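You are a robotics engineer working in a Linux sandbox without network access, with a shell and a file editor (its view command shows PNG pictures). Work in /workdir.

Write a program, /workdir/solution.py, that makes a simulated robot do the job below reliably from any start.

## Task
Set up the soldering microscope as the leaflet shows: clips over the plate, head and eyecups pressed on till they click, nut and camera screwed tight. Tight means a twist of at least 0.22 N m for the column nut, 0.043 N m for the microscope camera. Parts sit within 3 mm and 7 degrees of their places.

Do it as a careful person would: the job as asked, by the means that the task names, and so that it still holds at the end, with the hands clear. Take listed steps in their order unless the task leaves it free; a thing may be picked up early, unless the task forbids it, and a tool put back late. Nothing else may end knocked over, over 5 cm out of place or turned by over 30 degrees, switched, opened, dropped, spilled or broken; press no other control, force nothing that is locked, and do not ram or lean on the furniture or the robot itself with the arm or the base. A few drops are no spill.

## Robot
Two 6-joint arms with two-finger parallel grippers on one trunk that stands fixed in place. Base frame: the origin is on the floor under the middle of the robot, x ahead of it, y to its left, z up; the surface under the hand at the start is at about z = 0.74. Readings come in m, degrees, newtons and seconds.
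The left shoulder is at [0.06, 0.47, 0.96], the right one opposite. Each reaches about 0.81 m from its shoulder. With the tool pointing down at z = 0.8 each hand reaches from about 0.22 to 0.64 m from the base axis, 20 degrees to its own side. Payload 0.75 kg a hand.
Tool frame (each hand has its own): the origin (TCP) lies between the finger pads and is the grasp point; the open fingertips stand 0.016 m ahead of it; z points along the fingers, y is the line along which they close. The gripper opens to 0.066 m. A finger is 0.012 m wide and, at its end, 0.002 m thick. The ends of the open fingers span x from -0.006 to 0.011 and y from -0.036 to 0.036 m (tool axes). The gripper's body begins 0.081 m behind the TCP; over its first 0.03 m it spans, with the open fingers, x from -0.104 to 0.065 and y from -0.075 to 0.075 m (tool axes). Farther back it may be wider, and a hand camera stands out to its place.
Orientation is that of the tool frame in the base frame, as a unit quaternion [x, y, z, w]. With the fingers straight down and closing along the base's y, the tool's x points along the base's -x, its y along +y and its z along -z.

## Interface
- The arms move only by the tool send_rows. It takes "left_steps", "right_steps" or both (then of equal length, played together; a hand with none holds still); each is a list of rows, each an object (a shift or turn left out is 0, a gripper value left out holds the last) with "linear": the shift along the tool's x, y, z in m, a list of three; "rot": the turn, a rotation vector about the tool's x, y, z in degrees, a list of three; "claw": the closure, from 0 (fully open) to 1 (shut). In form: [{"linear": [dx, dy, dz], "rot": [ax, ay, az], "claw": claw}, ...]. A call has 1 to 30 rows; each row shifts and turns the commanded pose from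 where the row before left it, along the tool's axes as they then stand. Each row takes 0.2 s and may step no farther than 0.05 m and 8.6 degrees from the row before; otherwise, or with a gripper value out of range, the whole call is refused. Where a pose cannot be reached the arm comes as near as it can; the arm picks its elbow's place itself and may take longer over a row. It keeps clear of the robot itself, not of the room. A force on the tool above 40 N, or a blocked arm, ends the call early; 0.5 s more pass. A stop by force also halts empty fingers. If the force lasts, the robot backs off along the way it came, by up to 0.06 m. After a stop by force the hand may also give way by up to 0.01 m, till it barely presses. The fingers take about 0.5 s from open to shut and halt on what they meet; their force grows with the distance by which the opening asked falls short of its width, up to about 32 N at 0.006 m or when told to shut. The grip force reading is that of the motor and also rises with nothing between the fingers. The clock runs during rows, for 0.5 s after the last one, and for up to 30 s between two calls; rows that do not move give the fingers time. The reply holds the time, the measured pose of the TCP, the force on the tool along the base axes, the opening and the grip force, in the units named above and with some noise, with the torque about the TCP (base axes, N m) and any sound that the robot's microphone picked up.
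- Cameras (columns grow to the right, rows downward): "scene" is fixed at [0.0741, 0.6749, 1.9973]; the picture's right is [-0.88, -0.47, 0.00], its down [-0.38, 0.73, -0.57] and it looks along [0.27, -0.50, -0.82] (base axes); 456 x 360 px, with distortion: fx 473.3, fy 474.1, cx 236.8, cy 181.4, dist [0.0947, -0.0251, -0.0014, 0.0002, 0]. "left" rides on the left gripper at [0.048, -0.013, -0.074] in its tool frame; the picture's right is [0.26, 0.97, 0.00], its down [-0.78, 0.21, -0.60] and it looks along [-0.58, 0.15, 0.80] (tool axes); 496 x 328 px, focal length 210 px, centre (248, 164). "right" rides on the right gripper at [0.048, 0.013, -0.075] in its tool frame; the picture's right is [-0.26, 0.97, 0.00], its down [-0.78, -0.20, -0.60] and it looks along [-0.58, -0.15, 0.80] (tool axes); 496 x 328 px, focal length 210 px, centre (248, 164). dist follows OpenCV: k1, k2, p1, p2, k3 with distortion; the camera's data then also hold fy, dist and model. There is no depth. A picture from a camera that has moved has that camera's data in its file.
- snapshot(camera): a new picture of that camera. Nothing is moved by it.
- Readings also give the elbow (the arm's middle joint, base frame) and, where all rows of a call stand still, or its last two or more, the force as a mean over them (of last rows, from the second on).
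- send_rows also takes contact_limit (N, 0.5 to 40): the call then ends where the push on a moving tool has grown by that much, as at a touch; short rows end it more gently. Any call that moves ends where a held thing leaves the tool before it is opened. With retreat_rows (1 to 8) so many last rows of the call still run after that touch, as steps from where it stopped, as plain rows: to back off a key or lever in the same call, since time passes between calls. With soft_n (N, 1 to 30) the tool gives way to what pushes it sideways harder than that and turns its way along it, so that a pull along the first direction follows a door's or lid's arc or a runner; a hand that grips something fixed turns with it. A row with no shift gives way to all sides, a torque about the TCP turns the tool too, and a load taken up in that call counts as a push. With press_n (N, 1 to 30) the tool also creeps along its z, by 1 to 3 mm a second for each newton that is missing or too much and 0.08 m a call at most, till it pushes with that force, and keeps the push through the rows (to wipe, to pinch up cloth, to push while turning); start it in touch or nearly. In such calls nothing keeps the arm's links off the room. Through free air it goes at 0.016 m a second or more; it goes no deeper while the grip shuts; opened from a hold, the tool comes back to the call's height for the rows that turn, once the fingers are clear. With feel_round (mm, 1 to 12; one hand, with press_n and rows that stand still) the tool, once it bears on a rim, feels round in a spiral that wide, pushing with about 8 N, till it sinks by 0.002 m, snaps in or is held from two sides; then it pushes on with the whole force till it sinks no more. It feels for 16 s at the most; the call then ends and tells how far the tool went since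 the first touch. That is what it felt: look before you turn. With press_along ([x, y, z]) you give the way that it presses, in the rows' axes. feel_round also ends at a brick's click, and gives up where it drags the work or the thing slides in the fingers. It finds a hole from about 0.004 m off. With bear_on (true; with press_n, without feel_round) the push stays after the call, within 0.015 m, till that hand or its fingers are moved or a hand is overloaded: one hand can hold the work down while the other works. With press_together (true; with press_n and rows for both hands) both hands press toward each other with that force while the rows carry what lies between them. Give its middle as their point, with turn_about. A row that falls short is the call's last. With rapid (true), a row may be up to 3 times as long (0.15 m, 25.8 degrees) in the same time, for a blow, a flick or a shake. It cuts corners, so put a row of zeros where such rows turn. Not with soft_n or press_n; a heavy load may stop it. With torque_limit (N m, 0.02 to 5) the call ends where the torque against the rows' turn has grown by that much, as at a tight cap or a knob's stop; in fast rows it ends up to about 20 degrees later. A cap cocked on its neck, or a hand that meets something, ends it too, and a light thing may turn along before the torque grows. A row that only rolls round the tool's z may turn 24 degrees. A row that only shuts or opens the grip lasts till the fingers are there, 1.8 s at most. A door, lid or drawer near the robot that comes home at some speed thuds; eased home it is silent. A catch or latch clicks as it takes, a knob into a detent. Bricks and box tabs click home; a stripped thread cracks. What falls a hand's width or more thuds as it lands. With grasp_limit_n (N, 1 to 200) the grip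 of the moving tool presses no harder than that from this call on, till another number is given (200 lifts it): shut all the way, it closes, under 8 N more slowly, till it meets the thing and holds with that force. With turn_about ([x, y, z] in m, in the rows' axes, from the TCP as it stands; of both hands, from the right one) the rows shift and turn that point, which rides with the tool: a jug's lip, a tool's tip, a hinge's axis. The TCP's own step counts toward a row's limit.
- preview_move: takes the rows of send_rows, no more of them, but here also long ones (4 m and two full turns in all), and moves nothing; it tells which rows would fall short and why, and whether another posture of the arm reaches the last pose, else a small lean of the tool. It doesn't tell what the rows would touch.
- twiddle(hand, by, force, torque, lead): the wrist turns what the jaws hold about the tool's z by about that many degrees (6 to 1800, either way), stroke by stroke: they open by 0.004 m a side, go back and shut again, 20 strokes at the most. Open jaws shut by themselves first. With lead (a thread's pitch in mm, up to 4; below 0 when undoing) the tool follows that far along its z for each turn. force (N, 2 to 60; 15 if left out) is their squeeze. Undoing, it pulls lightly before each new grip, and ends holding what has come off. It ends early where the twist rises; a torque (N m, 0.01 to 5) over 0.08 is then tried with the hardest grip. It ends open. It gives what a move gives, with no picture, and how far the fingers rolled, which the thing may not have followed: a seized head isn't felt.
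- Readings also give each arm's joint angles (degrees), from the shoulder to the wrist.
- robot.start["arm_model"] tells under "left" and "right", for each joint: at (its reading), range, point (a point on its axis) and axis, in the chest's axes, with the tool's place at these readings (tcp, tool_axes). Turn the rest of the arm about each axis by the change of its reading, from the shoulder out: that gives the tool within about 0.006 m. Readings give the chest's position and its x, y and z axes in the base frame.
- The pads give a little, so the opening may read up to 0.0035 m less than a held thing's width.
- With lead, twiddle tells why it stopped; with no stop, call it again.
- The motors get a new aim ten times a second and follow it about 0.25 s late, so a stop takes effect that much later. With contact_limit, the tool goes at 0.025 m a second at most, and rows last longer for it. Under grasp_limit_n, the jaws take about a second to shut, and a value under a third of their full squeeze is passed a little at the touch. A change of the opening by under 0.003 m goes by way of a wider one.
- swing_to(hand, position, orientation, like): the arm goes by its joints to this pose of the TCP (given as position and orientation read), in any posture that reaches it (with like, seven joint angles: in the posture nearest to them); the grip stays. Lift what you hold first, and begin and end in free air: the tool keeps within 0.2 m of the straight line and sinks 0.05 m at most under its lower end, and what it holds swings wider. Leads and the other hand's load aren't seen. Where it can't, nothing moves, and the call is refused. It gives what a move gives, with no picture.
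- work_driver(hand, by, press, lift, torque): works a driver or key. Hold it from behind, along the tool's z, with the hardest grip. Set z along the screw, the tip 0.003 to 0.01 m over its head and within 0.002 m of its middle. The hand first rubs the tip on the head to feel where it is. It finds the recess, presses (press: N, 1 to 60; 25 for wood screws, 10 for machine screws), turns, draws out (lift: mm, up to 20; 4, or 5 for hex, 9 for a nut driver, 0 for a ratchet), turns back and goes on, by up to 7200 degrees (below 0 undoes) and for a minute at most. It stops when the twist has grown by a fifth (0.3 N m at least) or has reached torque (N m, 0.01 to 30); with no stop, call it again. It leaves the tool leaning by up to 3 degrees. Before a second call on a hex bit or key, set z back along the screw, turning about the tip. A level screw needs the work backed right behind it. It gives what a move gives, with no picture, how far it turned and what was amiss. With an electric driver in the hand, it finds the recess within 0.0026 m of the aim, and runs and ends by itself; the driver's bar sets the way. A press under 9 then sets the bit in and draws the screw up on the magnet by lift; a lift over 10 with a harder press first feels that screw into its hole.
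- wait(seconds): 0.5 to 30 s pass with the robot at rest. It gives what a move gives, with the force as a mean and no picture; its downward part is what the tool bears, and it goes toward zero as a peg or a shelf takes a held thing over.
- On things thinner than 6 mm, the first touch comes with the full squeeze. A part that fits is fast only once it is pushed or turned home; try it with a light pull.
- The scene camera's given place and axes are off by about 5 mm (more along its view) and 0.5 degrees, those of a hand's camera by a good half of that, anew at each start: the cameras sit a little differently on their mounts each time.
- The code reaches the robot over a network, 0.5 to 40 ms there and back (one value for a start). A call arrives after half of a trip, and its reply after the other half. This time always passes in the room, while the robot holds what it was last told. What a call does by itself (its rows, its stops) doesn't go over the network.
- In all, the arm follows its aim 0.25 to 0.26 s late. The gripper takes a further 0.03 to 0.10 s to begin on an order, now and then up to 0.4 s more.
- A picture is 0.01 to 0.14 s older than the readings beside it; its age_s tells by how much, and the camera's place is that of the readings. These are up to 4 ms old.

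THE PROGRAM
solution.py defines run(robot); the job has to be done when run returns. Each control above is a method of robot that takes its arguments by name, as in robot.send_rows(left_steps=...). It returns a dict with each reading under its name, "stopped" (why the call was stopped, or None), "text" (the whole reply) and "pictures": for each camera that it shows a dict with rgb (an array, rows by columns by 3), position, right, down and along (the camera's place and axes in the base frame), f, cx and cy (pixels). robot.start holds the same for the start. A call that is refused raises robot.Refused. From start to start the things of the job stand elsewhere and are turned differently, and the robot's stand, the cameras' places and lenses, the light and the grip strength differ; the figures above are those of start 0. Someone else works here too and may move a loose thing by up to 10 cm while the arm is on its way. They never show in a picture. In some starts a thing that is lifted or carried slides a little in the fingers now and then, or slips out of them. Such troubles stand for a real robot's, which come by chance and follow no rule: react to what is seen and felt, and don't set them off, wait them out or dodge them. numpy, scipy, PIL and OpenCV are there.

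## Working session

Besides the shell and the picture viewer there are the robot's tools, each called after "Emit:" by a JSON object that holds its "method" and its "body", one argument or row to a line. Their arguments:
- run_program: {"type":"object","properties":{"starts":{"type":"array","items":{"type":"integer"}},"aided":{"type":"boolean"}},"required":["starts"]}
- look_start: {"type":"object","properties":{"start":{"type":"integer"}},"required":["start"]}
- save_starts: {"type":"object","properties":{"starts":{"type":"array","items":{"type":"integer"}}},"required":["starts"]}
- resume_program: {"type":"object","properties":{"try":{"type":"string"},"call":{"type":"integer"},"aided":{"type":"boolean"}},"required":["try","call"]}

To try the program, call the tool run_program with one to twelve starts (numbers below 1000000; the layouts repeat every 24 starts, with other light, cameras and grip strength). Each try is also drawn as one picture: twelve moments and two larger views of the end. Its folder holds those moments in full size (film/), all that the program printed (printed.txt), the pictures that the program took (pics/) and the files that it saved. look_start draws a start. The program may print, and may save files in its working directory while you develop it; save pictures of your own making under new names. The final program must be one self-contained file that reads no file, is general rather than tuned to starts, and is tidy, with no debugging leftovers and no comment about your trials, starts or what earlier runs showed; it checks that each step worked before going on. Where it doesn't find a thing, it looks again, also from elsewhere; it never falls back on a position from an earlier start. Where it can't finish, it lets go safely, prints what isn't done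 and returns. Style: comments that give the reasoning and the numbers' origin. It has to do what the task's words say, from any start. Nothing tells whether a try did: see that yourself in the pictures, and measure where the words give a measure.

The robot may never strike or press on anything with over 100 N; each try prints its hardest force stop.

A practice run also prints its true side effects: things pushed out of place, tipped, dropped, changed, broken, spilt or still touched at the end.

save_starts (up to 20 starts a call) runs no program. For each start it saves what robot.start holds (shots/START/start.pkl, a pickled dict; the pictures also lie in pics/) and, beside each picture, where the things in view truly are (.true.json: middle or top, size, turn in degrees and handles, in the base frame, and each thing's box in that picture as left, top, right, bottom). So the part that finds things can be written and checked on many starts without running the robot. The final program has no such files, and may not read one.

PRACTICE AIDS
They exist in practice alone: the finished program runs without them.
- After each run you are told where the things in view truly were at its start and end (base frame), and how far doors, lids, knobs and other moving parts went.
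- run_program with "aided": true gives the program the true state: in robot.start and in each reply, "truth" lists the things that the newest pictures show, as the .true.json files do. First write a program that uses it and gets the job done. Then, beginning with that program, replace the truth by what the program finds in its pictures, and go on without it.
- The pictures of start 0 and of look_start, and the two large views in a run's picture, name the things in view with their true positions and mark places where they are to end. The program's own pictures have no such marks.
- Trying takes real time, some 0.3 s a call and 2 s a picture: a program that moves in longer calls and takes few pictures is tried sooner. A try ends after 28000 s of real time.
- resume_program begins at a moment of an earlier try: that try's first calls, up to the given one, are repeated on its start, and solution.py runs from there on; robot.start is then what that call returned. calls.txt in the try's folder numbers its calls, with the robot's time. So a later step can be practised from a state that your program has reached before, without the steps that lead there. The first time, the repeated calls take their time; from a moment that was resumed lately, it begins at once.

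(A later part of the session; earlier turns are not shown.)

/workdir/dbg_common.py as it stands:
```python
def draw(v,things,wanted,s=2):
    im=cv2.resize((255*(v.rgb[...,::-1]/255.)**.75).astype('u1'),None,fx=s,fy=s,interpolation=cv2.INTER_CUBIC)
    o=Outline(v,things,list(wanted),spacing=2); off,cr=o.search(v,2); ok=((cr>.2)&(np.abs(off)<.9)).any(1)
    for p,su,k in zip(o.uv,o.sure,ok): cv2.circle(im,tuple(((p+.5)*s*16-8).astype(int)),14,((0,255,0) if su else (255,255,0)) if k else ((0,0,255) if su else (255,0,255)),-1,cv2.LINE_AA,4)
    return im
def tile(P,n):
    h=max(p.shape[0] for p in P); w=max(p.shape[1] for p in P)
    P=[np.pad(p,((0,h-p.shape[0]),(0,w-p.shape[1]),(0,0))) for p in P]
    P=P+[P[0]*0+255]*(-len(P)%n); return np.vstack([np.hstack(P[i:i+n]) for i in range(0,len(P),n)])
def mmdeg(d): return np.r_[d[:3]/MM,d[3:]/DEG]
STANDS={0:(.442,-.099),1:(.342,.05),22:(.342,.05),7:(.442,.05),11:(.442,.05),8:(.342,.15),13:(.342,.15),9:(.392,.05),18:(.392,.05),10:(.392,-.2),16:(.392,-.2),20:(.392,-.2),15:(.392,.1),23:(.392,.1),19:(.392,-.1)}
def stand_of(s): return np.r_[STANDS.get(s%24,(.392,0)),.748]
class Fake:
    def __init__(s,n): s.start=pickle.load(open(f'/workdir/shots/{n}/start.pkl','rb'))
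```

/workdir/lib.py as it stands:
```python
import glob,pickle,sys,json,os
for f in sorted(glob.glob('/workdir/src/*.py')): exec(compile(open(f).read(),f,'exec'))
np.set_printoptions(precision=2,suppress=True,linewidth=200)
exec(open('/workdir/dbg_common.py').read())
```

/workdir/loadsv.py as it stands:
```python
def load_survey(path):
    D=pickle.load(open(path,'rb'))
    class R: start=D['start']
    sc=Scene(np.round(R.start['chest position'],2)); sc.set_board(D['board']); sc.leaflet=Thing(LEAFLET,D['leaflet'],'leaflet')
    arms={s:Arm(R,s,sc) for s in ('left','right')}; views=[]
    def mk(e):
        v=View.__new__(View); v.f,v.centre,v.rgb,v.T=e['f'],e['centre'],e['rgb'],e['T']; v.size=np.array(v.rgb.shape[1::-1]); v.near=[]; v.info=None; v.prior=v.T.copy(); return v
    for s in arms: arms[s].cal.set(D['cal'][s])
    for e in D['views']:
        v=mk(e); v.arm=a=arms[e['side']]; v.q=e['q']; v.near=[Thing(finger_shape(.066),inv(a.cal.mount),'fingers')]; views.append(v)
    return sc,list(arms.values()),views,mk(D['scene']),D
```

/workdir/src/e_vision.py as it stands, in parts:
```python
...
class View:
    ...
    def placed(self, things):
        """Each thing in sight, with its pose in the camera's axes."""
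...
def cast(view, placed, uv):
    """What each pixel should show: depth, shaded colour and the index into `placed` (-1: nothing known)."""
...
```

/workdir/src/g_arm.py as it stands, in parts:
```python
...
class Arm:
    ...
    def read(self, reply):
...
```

Emit:
{"method": "run_program", "body": {
  "starts": [4,9,15,17,20,21],
  "aided": true
}}

```text
start 4: the program ran to its end; ended at 110 s after 59 calls; force stops 0; side effects: none; picture: runs/014_start4/film.png
truly, at the start (base frame, m): stage plate middle [0.279, 0.387, 0.752], turned 43.0 degrees; stage clip middle [0.268, 0.168, 0.753], turned -15.0 degrees; stage clip middle [0.381, 0.129, 0.753], turned 30.0 degrees; long spacer middle [0.58, 0.046, 0.777], turned -122.0 degrees; focus arm middle [0.444, 0.236, 0.773], turned -90.0 degrees; red collar middle [0.25, -0.08, 0.754], turned -7.0 degrees; ring light middle [0.388, 0.318, 0.762], turned 5.0 degrees; zoom body middle [0.47, -0.225, 0.793], turned -49.0 degrees; eyepiece middle [0.387, -0.125, 0.773], turned -165.0 degrees; eyepiece middle [0.508, -0.368, 0.773], turned 32.0 degrees; camera adapter middle [0.65, -0.042, 0.768], turned 120.0 degrees; column nut middle [0.468, 0.419, 0.748], turned -165.0 degrees; microscope head middle [0.275, -0.363, 0.784], turned 178.0 degrees; eyecup middle [0.553, -0.028, 0.752], turned 170.0 degrees; eyecup middle [0.37, -0.24, 0.756], turned -93.0 degrees; microscope camera middle [0.396, -0.427, 0.76], turned 84.0 degrees
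truly, at the end (base frame, m): stage plate middle [0.279, 0.387, 0.752], turned 43.0 degrees; stage clip middle [0.381, 0.129, 0.753], turned 30.0 degrees; long spacer middle [0.58, 0.046, 0.777], turned -122.0 degrees; focus arm middle [0.444, 0.236, 0.773], turned -90.0 degrees; red collar middle [0.25, -0.08, 0.754], turned -7.0 degrees; ring light middle [0.388, 0.318, 0.762], turned 5.0 degrees; zoom body middle [0.47, -0.225, 0.793], turned -49.0 degrees; eyepiece middle [0.508, -0.368, 0.773], turned 32.0 degrees; column nut middle [0.468, 0.419, 0.748], turned -165.0 degrees; microscope head middle [0.275, -0.363, 0.784], turned 178.0 degrees; eyecup middle [0.553, -0.028, 0.752], turned 170.0 degrees; eyecup middle [0.37, -0.24, 0.756], turned -93.0 degrees; microscope camera middle [0.396, -0.427, 0.76], turned 84.0 degrees; folded teal t-shirt middle [0.422, 0.781, 0.769], turned -89.0 degrees
time 133.70951461791992 57.3 109.7
left [-10.51  22.95   0.28  -0.03   0.11  -0.01] [-0.03  0.17 -0.35  0.19  0.02 -4.06] [ 0.75 -1.74 -2.19  0.11 -0.17 -0.08] sd [0.27 0.39 0.87]
right [-12.    25.55  -1.32  -0.13  -0.04   0.08] [ 0.49  0.15 -0.52 -2.19 -0.06  1.42] [-2.02 -2.17  2.33  0.03 -0.02  0.05] sd [0.21 0.32 0.58]

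start 9: the program ran to its end; ended at 115 s after 59 calls; force stops 0; side effects: none; picture: runs/014_start9/film.png
truly, at the start (base frame, m): stage plate middle [0.32, 0.216, 0.753], turned 93.0 degrees; stage clip middle [0.261, 0.13, 0.753], turned -94.0 degrees; stage clip middle [0.515, 0.468, 0.745], turned 95.0 degrees; long spacer middle [0.468, 0.17, 0.785], turned 166.0 degrees; focus arm middle [0.444, 0.286, 0.773], turned -90.0 degrees; red collar middle [0.4, 0.187, 0.754], turned -154.0 degrees; ring light middle [0.303, 0.49, 0.754], turned -147.0 degrees; zoom body middle [0.605, 0.014, 0.785], turned -46.0 degrees; eyepiece middle [0.523, -0.307, 0.773], turned 89.0 degrees; eyepiece middle [0.45, -0.328, 0.773], turned 166.0 degrees; camera adapter middle [0.432, -0.085, 0.776], turned 168.0 degrees; column nut middle [0.493, 0.41, 0.756], turned -115.0 degrees; microscope head middle [0.649, -0.214, 0.776], turned -162.0 degrees; eyecup middle [0.483, -0.148, 0.756], turned -118.0 degrees; eyecup middle [0.641, -0.076, 0.748], turned -69.0 degrees; microscope camera middle [0.469, -0.238, 0.769], turned 2.0 degrees
truly, at the end (base frame, m): stage plate middle [0.32, 0.216, 0.753], turned 93.0 degrees; stage clip middle [0.261, 0.13, 0.753], turned -94.0 degrees; stage clip middle [0.515, 0.468, 0.745], turned 95.0 degrees; long spacer middle [0.468, 0.17, 0.785], turned 166.0 degrees; focus arm middle [0.444, 0.286, 0.773], turned -90.0 degrees; red collar middle [0.4, 0.187, 0.754], turned -154.0 degrees; ring light middle [0.303, 0.49, 0.754], turned -147.0 degrees; zoom body middle [0.605, 0.014, 0.785], turned -46.0 degrees; camera adapter middle [0.432, -0.085, 0.776], turned 168.0 degrees; column nut middle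 [0.493, 0.41, 0.756], turned -115.0 degrees; microscope head middle [0.649, -0.214, 0.776], turned -162.0 degrees; eyecup middle [0.483, -0.148, 0.756], turned -118.0 degrees; eyecup middle [0.641, -0.076, 0.748], turned -69.0 degrees
time 124.64457082748413 69.0 115.3
left [-12.97   8.47   0.81   0.06  -0.1    0.07] [ 0.44 -0.06  0.42  0.16 -2.29  3.7 ] [ 2.54 -2.49 -6.35  0.29  0.04  0.1 ] sd [0.26 0.35 0.58]
right [ 4.21  7.65 -0.77 -0.07  0.24  0.02] [ 0.15 -0.21 -0.15  1.35  0.65 -2.44] [ 2.03 -1.83  2.39  0.05 -0.15 -0.03] sd [0.25 0.35 0.55]

start 15: the program ran to its end; ended at 111 s after 60 calls; force stops 0; side effects: none; picture: runs/014_start15/film.png
truly, at the start (base frame, m): stage plate middle [0.321, 0.501, 0.75], turned -20.0 degrees; stage clip middle [0.488, 0.255, 0.753], turned 125.0 degrees; stage clip middle [0.231, 0.424, 0.745], turned 94.0 degrees; long spacer middle [0.325, 0.29, 0.785], turned -123.0 degrees; focus arm middle [0.444, 0.336, 0.773], turned -90.0 degrees; red collar middle [0.429, 0.254, 0.754], turned -42.0 degrees; ring light middle [0.402, 0.426, 0.762], turned -90.0 degrees; zoom body middle [0.615, -0.059, 0.766], turned -71.0 degrees; eyepiece middle [0.314, -0.065, 0.773], turned 12.0 degrees; eyepiece middle [0.318, -0.39, 0.755], turned 155.0 degrees; camera adapter middle [0.486, -0.183, 0.776], turned 146.0 degrees; column nut middle [0.492, 0.436, 0.756], turned -90.0 degrees; microscope head middle [0.607, -0.126, 0.776], turned -154.0 degrees; eyecup middle [0.243, 0.067, 0.755], turned 97.0 degrees; eyecup middle [0.566, 0.137, 0.748], turned -55.0 degrees; microscope camera middle [0.473, -0.275, 0.769], turned -139.0 degrees
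truly, at the end (base frame, m): stage plate middle [0.321, 0.501, 0.75], turned -20.0 degrees; stage clip middle [0.488, 0.255, 0.753], turned 125.0 degrees; stage clip middle [0.231, 0.424, 0.745], turned 94.0 degrees; long spacer middle [0.325, 0.29, 0.785], turned -123.0 degrees; focus arm middle [0.444, 0.336, 0.773], turned -90.0 degrees; red collar middle [0.429, 0.254, 0.754], turned -42.0 degrees; ring light middle [0.402, 0.426, 0.762], turned -90.0 degrees; zoom body middle [0.615, -0.059, 0.766], turned -71.0 degrees; eyepiece middle [0.318, -0.39, 0.755], turned 155.0 degrees; camera adapter middle [0.486, -0.183, 0.776], turned 146.0 degrees; column nut middle [0.492, 0.436, 0.756], turned -90.0 degrees; microscope head middle [0.607, -0.126, 0.776], turned -154.0 degrees; eyecup middle [0.243, 0.067, 0.755], turned 97.0 degrees; eyecup middle [0.566, 0.137, 0.748], turned -55.0 degrees; microscope camera middle [0.473, -0.275, 0.769], turned -139.0 degrees
time 133.55577778816223 67.4 110.6
left [-17.33  -0.42   1.01  -0.06  -0.08   0.04] [ 0.25  0.03  0.2  -1.17  0.8   0.59] [ 1.25 -0.3   0.09 -0.13  0.12  0.01] sd [0.23 0.34 0.56]
right [-18.78  -1.74  -0.28  -0.12   0.41   0.01] [ 0.08 -0.44 -0.03 -0.31  0.68 -1.51] [-4.64  2.1   1.58  0.03  0.07 -0.06] sd [0.24 0.34 0.54]

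start 17: the program ran to its end; ended at 109 s after 59 calls; force stops 0; side effects: none; picture: runs/014_start17/film.png
truly, at the start (base frame, m): stage plate middle [0.267, 0.151, 0.753], turned -168.0 degrees; stage clip middle [0.351, 0.302, 0.753], turned -89.0 degrees; stage clip middle [0.363, 0.116, 0.753], turned -32.0 degrees; long spacer middle [0.303, 0.445, 0.757], turned 38.0 degrees; focus arm middle [0.444, 0.236, 0.773], turned -90.0 degrees; red collar middle [0.427, -0.133, 0.754], turned 39.0 degrees; ring light middle [0.472, 0.348, 0.762], turned 160.0 degrees; zoom body middle [0.628, -0.149, 0.764], turned -90.0 degrees; eyepiece middle [0.311, -0.293, 0.773], turned -51.0 degrees; eyepiece middle [0.458, -0.195, 0.773], turned -132.0 degrees; camera adapter middle [0.262, -0.198, 0.776], turned -7.0 degrees; column nut middle [0.381, 0.459, 0.748], turned -31.0 degrees; microscope head middle [0.493, -0.341, 0.784], turned 149.0 degrees; eyecup middle [0.364, -0.354, 0.756], turned 73.0 degrees; microscope camera middle [0.358, -0.162, 0.769], turned -17.0 degrees; microscope stand middle [0.392, 0.001, 0.84], turned -90.0 degrees
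truly, at the end (base frame, m): stage plate middle [0.267, 0.151, 0.753], turned -168.0 degrees; stage clip middle [0.351, 0.302, 0.753], turned -89.0 degrees; stage clip middle [0.363, 0.116, 0.753], turned -32.0 degrees; long spacer middle [0.303, 0.445, 0.757], turned 38.0 degrees; focus arm middle [0.444, 0.236, 0.773], turned -90.0 degrees; ring light middle [0.472, 0.348, 0.762], turned 160.0 degrees; zoom body middle [0.628, -0.149, 0.764], turned -90.0 degrees; eyepiece middle [0.311, -0.293, 0.773], turned -51.0 degrees; eyepiece middle [0.458, -0.195, 0.773], turned -132.0 degrees; camera adapter middle [0.262, -0.198, 0.776], turned -7.0 degrees; column nut middle [0.381, 0.459, 0.748], turned -31.0 degrees; microscope head middle [0.493, -0.341, 0.784], turned 149.0 degrees; eyecup middle [0.364, -0.354, 0.756], turned 73.0 degrees; microscope camera middle [0.358, -0.162, 0.769], turned -17.0 degrees; folded teal t-shirt middle [0.422, 0.781, 0.769], turned -89.0 degrees
time 137.5424988269806 69.2 109.0
left [-3.62  3.5  -1.35  0.13  0.26  0.04] [ 0.22 -0.19 -0.38  1.21 -1.7  -1.34] [ 1.07 -3.   -0.71 -0.06  0.13 -0.01] sd [0.25 0.34 0.48]
right [ 7.72  2.43  0.01 -0.13 -0.54  0.  ] [ 0.01  0.38 -0.04  2.17 -2.12  0.45] [ 2.36 -1.35 -0.86 -0.31 -0.07  0.03] sd [0.36 0.44 1.05]

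start 20: the program ran to its end; ended at 112 s after 60 calls; force stops 0; side effects: none; picture: runs/014_start20/film.png
truly, at the start (base frame, m): stage plate middle [0.291, -0.054, 0.753], turned 110.0 degrees; stage clip middle [0.527, 0.143, 0.753], turned -87.0 degrees; stage clip middle [0.353, 0.02, 0.753], turned -45.0 degrees; long spacer middle [0.509, -0.311, 0.785], turned 3.0 degrees; focus arm middle [0.46, 0.031, 0.773], turned 100.0 degrees; red collar middle [0.322, -0.322, 0.754], turned 72.0 degrees; ring light middle [0.313, 0.19, 0.76], turned 113.0 degrees; zoom body middle [0.579, -0.187, 0.785], turned -178.0 degrees; eyepiece middle [0.331, -0.692, 0.755], turned -1.0 degrees; eyepiece middle [0.323, -0.384, 0.773], turned -87.0 degrees; camera adapter middle [0.531, -0.572, 0.776], turned 35.0 degrees; microscope head middle [0.686, -0.363, 0.776], turned 168.0 degrees; eyecup middle [0.499, -0.088, 0.756], turned -178.0 degrees; eyecup middle [0.343, -0.441, 0.756], turned -38.0 degrees; microscope camera middle [0.386, -0.347, 0.769], turned -150.0 degrees; microscope stand middle [0.392, -0.199, 0.84], turned -90.0 degrees
truly, at the end (base frame, m): stage plate middle [0.291, -0.054, 0.753], turned 110.0 degrees; stage clip middle [0.527, 0.143, 0.753], turned -87.0 degrees; stage clip middle [0.353, 0.02, 0.753], turned -45.0 degrees; long spacer middle [0.509, -0.311, 0.785], turned 3.0 degrees; focus arm middle [0.46, 0.031, 0.773], turned 100.0 degrees; red collar middle [0.322, -0.322, 0.754], turned 72.0 degrees; ring light middle [0.313, 0.19, 0.76], turned 113.0 degrees; zoom body middle [0.579, -0.187, 0.785], turned -178.0 degrees; eyepiece middle [0.331, -0.692, 0.755], turned -1.0 degrees; eyepiece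 middle [0.323, -0.384, 0.773], turned -87.0 degrees; camera adapter middle [0.531, -0.572, 0.776], turned 35.0 degrees; column nut middle [0.456, 0.185, 0.755], turned 29.0 degrees; microscope head middle [0.686, -0.363, 0.776], turned 168.0 degrees; eyecup middle [0.499, -0.088, 0.756], turned -178.0 degrees; eyecup middle [0.343, -0.441, 0.756], turned -38.0 degrees; microscope camera middle [0.386, -0.347, 0.769], turned -150.0 degrees
time 138.56734585762024 53.2 112.4
left [-21.28   5.72   0.52   0.14   0.13   0.04] [ 0.24 -0.01 -0.11  0.95 -0.57 -0.63] [ 1.97  1.92 -3.46  0.16 -0.03 -0.04] sd [0.27 0.39 0.61]
right [-8.64  8.83  0.66 -0.24  0.26  0.21] [ 1.28 -0.53  0.54 -2.77 -0.6  -1.81] [-1.57  0.61  0.23  0.05 -0.45 -0.05] sd [0.21 0.31 0.57]

start 21: the program ran to its end; ended at 108 s after 60 calls; force stops 0; side effects: none; picture: runs/014_start21/film.png
truly, at the start (base frame, m): stage plate middle [0.271, 0.173, 0.753], turned -123.0 degrees; stage clip middle [0.38, 0.428, 0.745], turned 129.0 degrees; stage clip middle [0.341, 0.346, 0.753], turned -174.0 degrees; long spacer middle [0.441, 0.306, 0.785], turned 88.0 degrees; focus arm middle [0.444, 0.236, 0.773], turned -90.0 degrees; red collar middle [0.362, 0.12, 0.754], turned 84.0 degrees; ring light middle [0.501, 0.404, 0.759], turned 5.0 degrees; zoom body middle [0.579, -0.038, 0.785], turned 63.0 degrees; eyepiece middle [0.394, -0.205, 0.773], turned 71.0 degrees; eyepiece middle [0.317, -0.453, 0.765], turned -30.0 degrees; camera adapter middle [0.312, -0.267, 0.776], turned -132.0 degrees; column nut middle [0.492, 0.336, 0.756], turned -90.0 degrees; microscope head middle [0.394, -0.4, 0.781], turned 94.0 degrees; eyecup middle [0.589, 0.046, 0.748], turned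 -127.0 degrees; eyecup middle [0.497, -0.384, 0.754], turned -78.0 degrees; microscope camera middle [0.607, -0.118, 0.761], turned -96.0 degrees
truly, at the end (base frame, m): stage plate middle [0.271, 0.173, 0.753], turned -123.0 degrees; stage clip middle [0.38, 0.428, 0.745], turned 129.0 degrees; stage clip middle [0.341, 0.346, 0.753], turned -174.0 degrees; long spacer middle [0.441, 0.306, 0.785], turned 88.0 degrees; focus arm middle [0.444, 0.236, 0.773], turned -90.0 degrees; red collar middle [0.362, 0.12, 0.754], turned 84.0 degrees; ring light middle [0.501, 0.404, 0.759], turned 5.0 degrees; zoom body middle [0.579, -0.038, 0.785], turned 63.0 degrees; eyepiece middle [0.394, -0.205, 0.773], turned 71.0 degrees; eyepiece middle [0.317, -0.453, 0.765], turned -30.0 degrees; camera adapter middle [0.312, -0.267, 0.776], turned -132.0 degrees; column nut middle [0.492, 0.336, 0.756], turned -90.0 degrees; microscope head middle [0.394, -0.4, 0.781], turned 94.0 degrees; eyecup middle [0.589, 0.046, 0.748], turned -127.0 degrees; eyecup middle [0.497, -0.384, 0.754], turned -78.0 degrees; microscope camera middle [0.607, -0.118, 0.761], turned -96.0 degrees
time 131.5125138759613 62.5 108.4
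left [-12.57   2.59   1.28  -0.03  -0.15   0.01] [ 0.08  0.04  0.28 -0.3  -0.64 -2.68] [ 0.81 -0.08  1.51 -0.44 -0.25 -0.06] sd [0.25 0.37 0.63]
right [-24.28   1.69  -0.98  -0.34   0.61  -0.  ] [-0.02 -0.52 -0.17  0.44 -3.34  2.03] [-1.61 -1.08  3.28  0.03  0.04  0.05] sd [0.27 0.33 0.66]
```

```bash
cd /workdir; mkdir -p sv; cp runs/012_start0/survey.pkl sv/0.pkl; for s in 4 9 15 17 20 21; do cp runs/014_start$s/survey.pkl sv/$s.pkl; done
cat > t14.py <<'E'
exec(open('lib.py').read()); exec(open('loadsv.py').read())
ims=[]
for s in (0,4,9,15,17,20,21):
    sc,arms,views,sv,D=load_survey(f'sv/{s}.pkl'); G={'left':[],'right':[]}; t=time.time()
    for v in views:
        uv=np.stack(np.meshgrid(np.arange(0,496,2),np.arange(0,328,2)),-1).astype(float); pl=v.placed(sc.things)
        d,c,w=cast(v,pl,uv.reshape(-1,2)); px=v.rgb[::2,::2].reshape(-1,3); names=np.array([t.name for t,_ in pl]+[''])[w]
        row=[]
        for n in ('board','table','stand'):
            m=(names==n); row.append(np.median(px[m]/c[m,:3],0) if m.sum()>800 else np.full(3,np.nan))
        G[v.arm.side].append(np.concatenate(row))
    for k in G: print(s,k,np.nanmedian(G[k],0),'sd',np.nanstd(G[k],0),round(time.time()-t,1))
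    ims+=[views[0].rgb[...,::-1],views[6].rgb[...,::-1],views[-3].rgb[...,::-1],views[-8].rgb[...,::-1]]
cv2.imwrite('v/a.png',tile(ims[4:20],4))
E
python t14.py 2>/dev/null
```

```text
0 left [0.98 0.94 0.89 1.04 0.9  0.81 1.05 1.   0.93] sd [0.03 0.03 0.04 0.06 0.05 0.04 0.05 0.05 0.05] 1.3
0 right [0.92 0.93 0.89 1.01 0.93 0.84 0.96 0.96 0.9 ] sd [0.08 0.08 0.08 0.06 0.05 0.05 0.07 0.06 0.06] 1.3
4 left [0.9  0.93 0.92 0.92 0.86 0.81 0.98 0.99 0.97] sd [0.04 0.04 0.04 0.06 0.06 0.05 0.1  0.11 0.11] 1.2
4 right [0.92 0.93 0.94 0.95 0.87 0.85 0.95 0.94 0.95] sd [0.1  0.1  0.11 0.06 0.05 0.05 0.11 0.11 0.1 ] 1.2
9 left [0.88 0.86 0.83 0.93 0.82 0.74 0.99 0.95 0.91] sd [0.07 0.08 0.07 0.05 0.05 0.04 0.07 0.07 0.07] 1.3
9 right [1.03 1.02 0.99 1.09 0.97 0.9  1.07 1.04 0.98] sd [0.11 0.12 0.12 0.07 0.06 0.05 0.06 0.06 0.05] 1.3
15 left [0.99 1.04 1.05 1.13 1.08 1.05 1.06 1.09 1.11] sd [0.09 0.09 0.12 0.12 0.11 0.09 0.09 0.09 0.1 ] 1.3
15 right [1.17 1.19 1.21 1.23 1.12 1.06 1.2  1.21 1.22] sd [0.12 0.12 0.12 0.08 0.07 0.07 0.04 0.04 0.05] 1.3
17 left [1.01 1.03 1.08 1.08 1.01 1.   1.09 1.09 1.12] sd [0.08 0.09 0.1  0.08 0.07 0.07 0.06 0.06 0.06] 1.2
17 right [1.3  1.29 1.3  1.42 1.28 1.21 1.24 1.26 1.3 ] sd [0.08 0.09 0.09 0.05 0.05 0.04 0.   0.   0.01] 1.2
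20 left [0.84 0.81 0.77 0.89 0.77 0.68 0.95 0.9  0.84] sd [0.05 0.05 0.04 0.04 0.04 0.04 0.03 0.03 0.02] 1.2
20 right [0.89 0.85 0.79 0.94 0.81 0.72 0.9  0.85 0.78] sd [0.08 0.08 0.08 0.06 0.05 0.04 0.11 0.1  0.1 ] 1.2
21 left [1.1  1.07 1.04 1.14 1.   0.91 1.22 1.17 1.12] sd [0.03 0.03 0.03 0.06 0.05 0.05 0.03 0.04 0.03] 1.2
21 right [1.01 0.99 0.99 1.04 0.91 0.87 1.02 0.99 0.97] sd [0.09 0.09 0.09 0.06 0.05 0.05 0.07 0.07 0.07] 1.2
```

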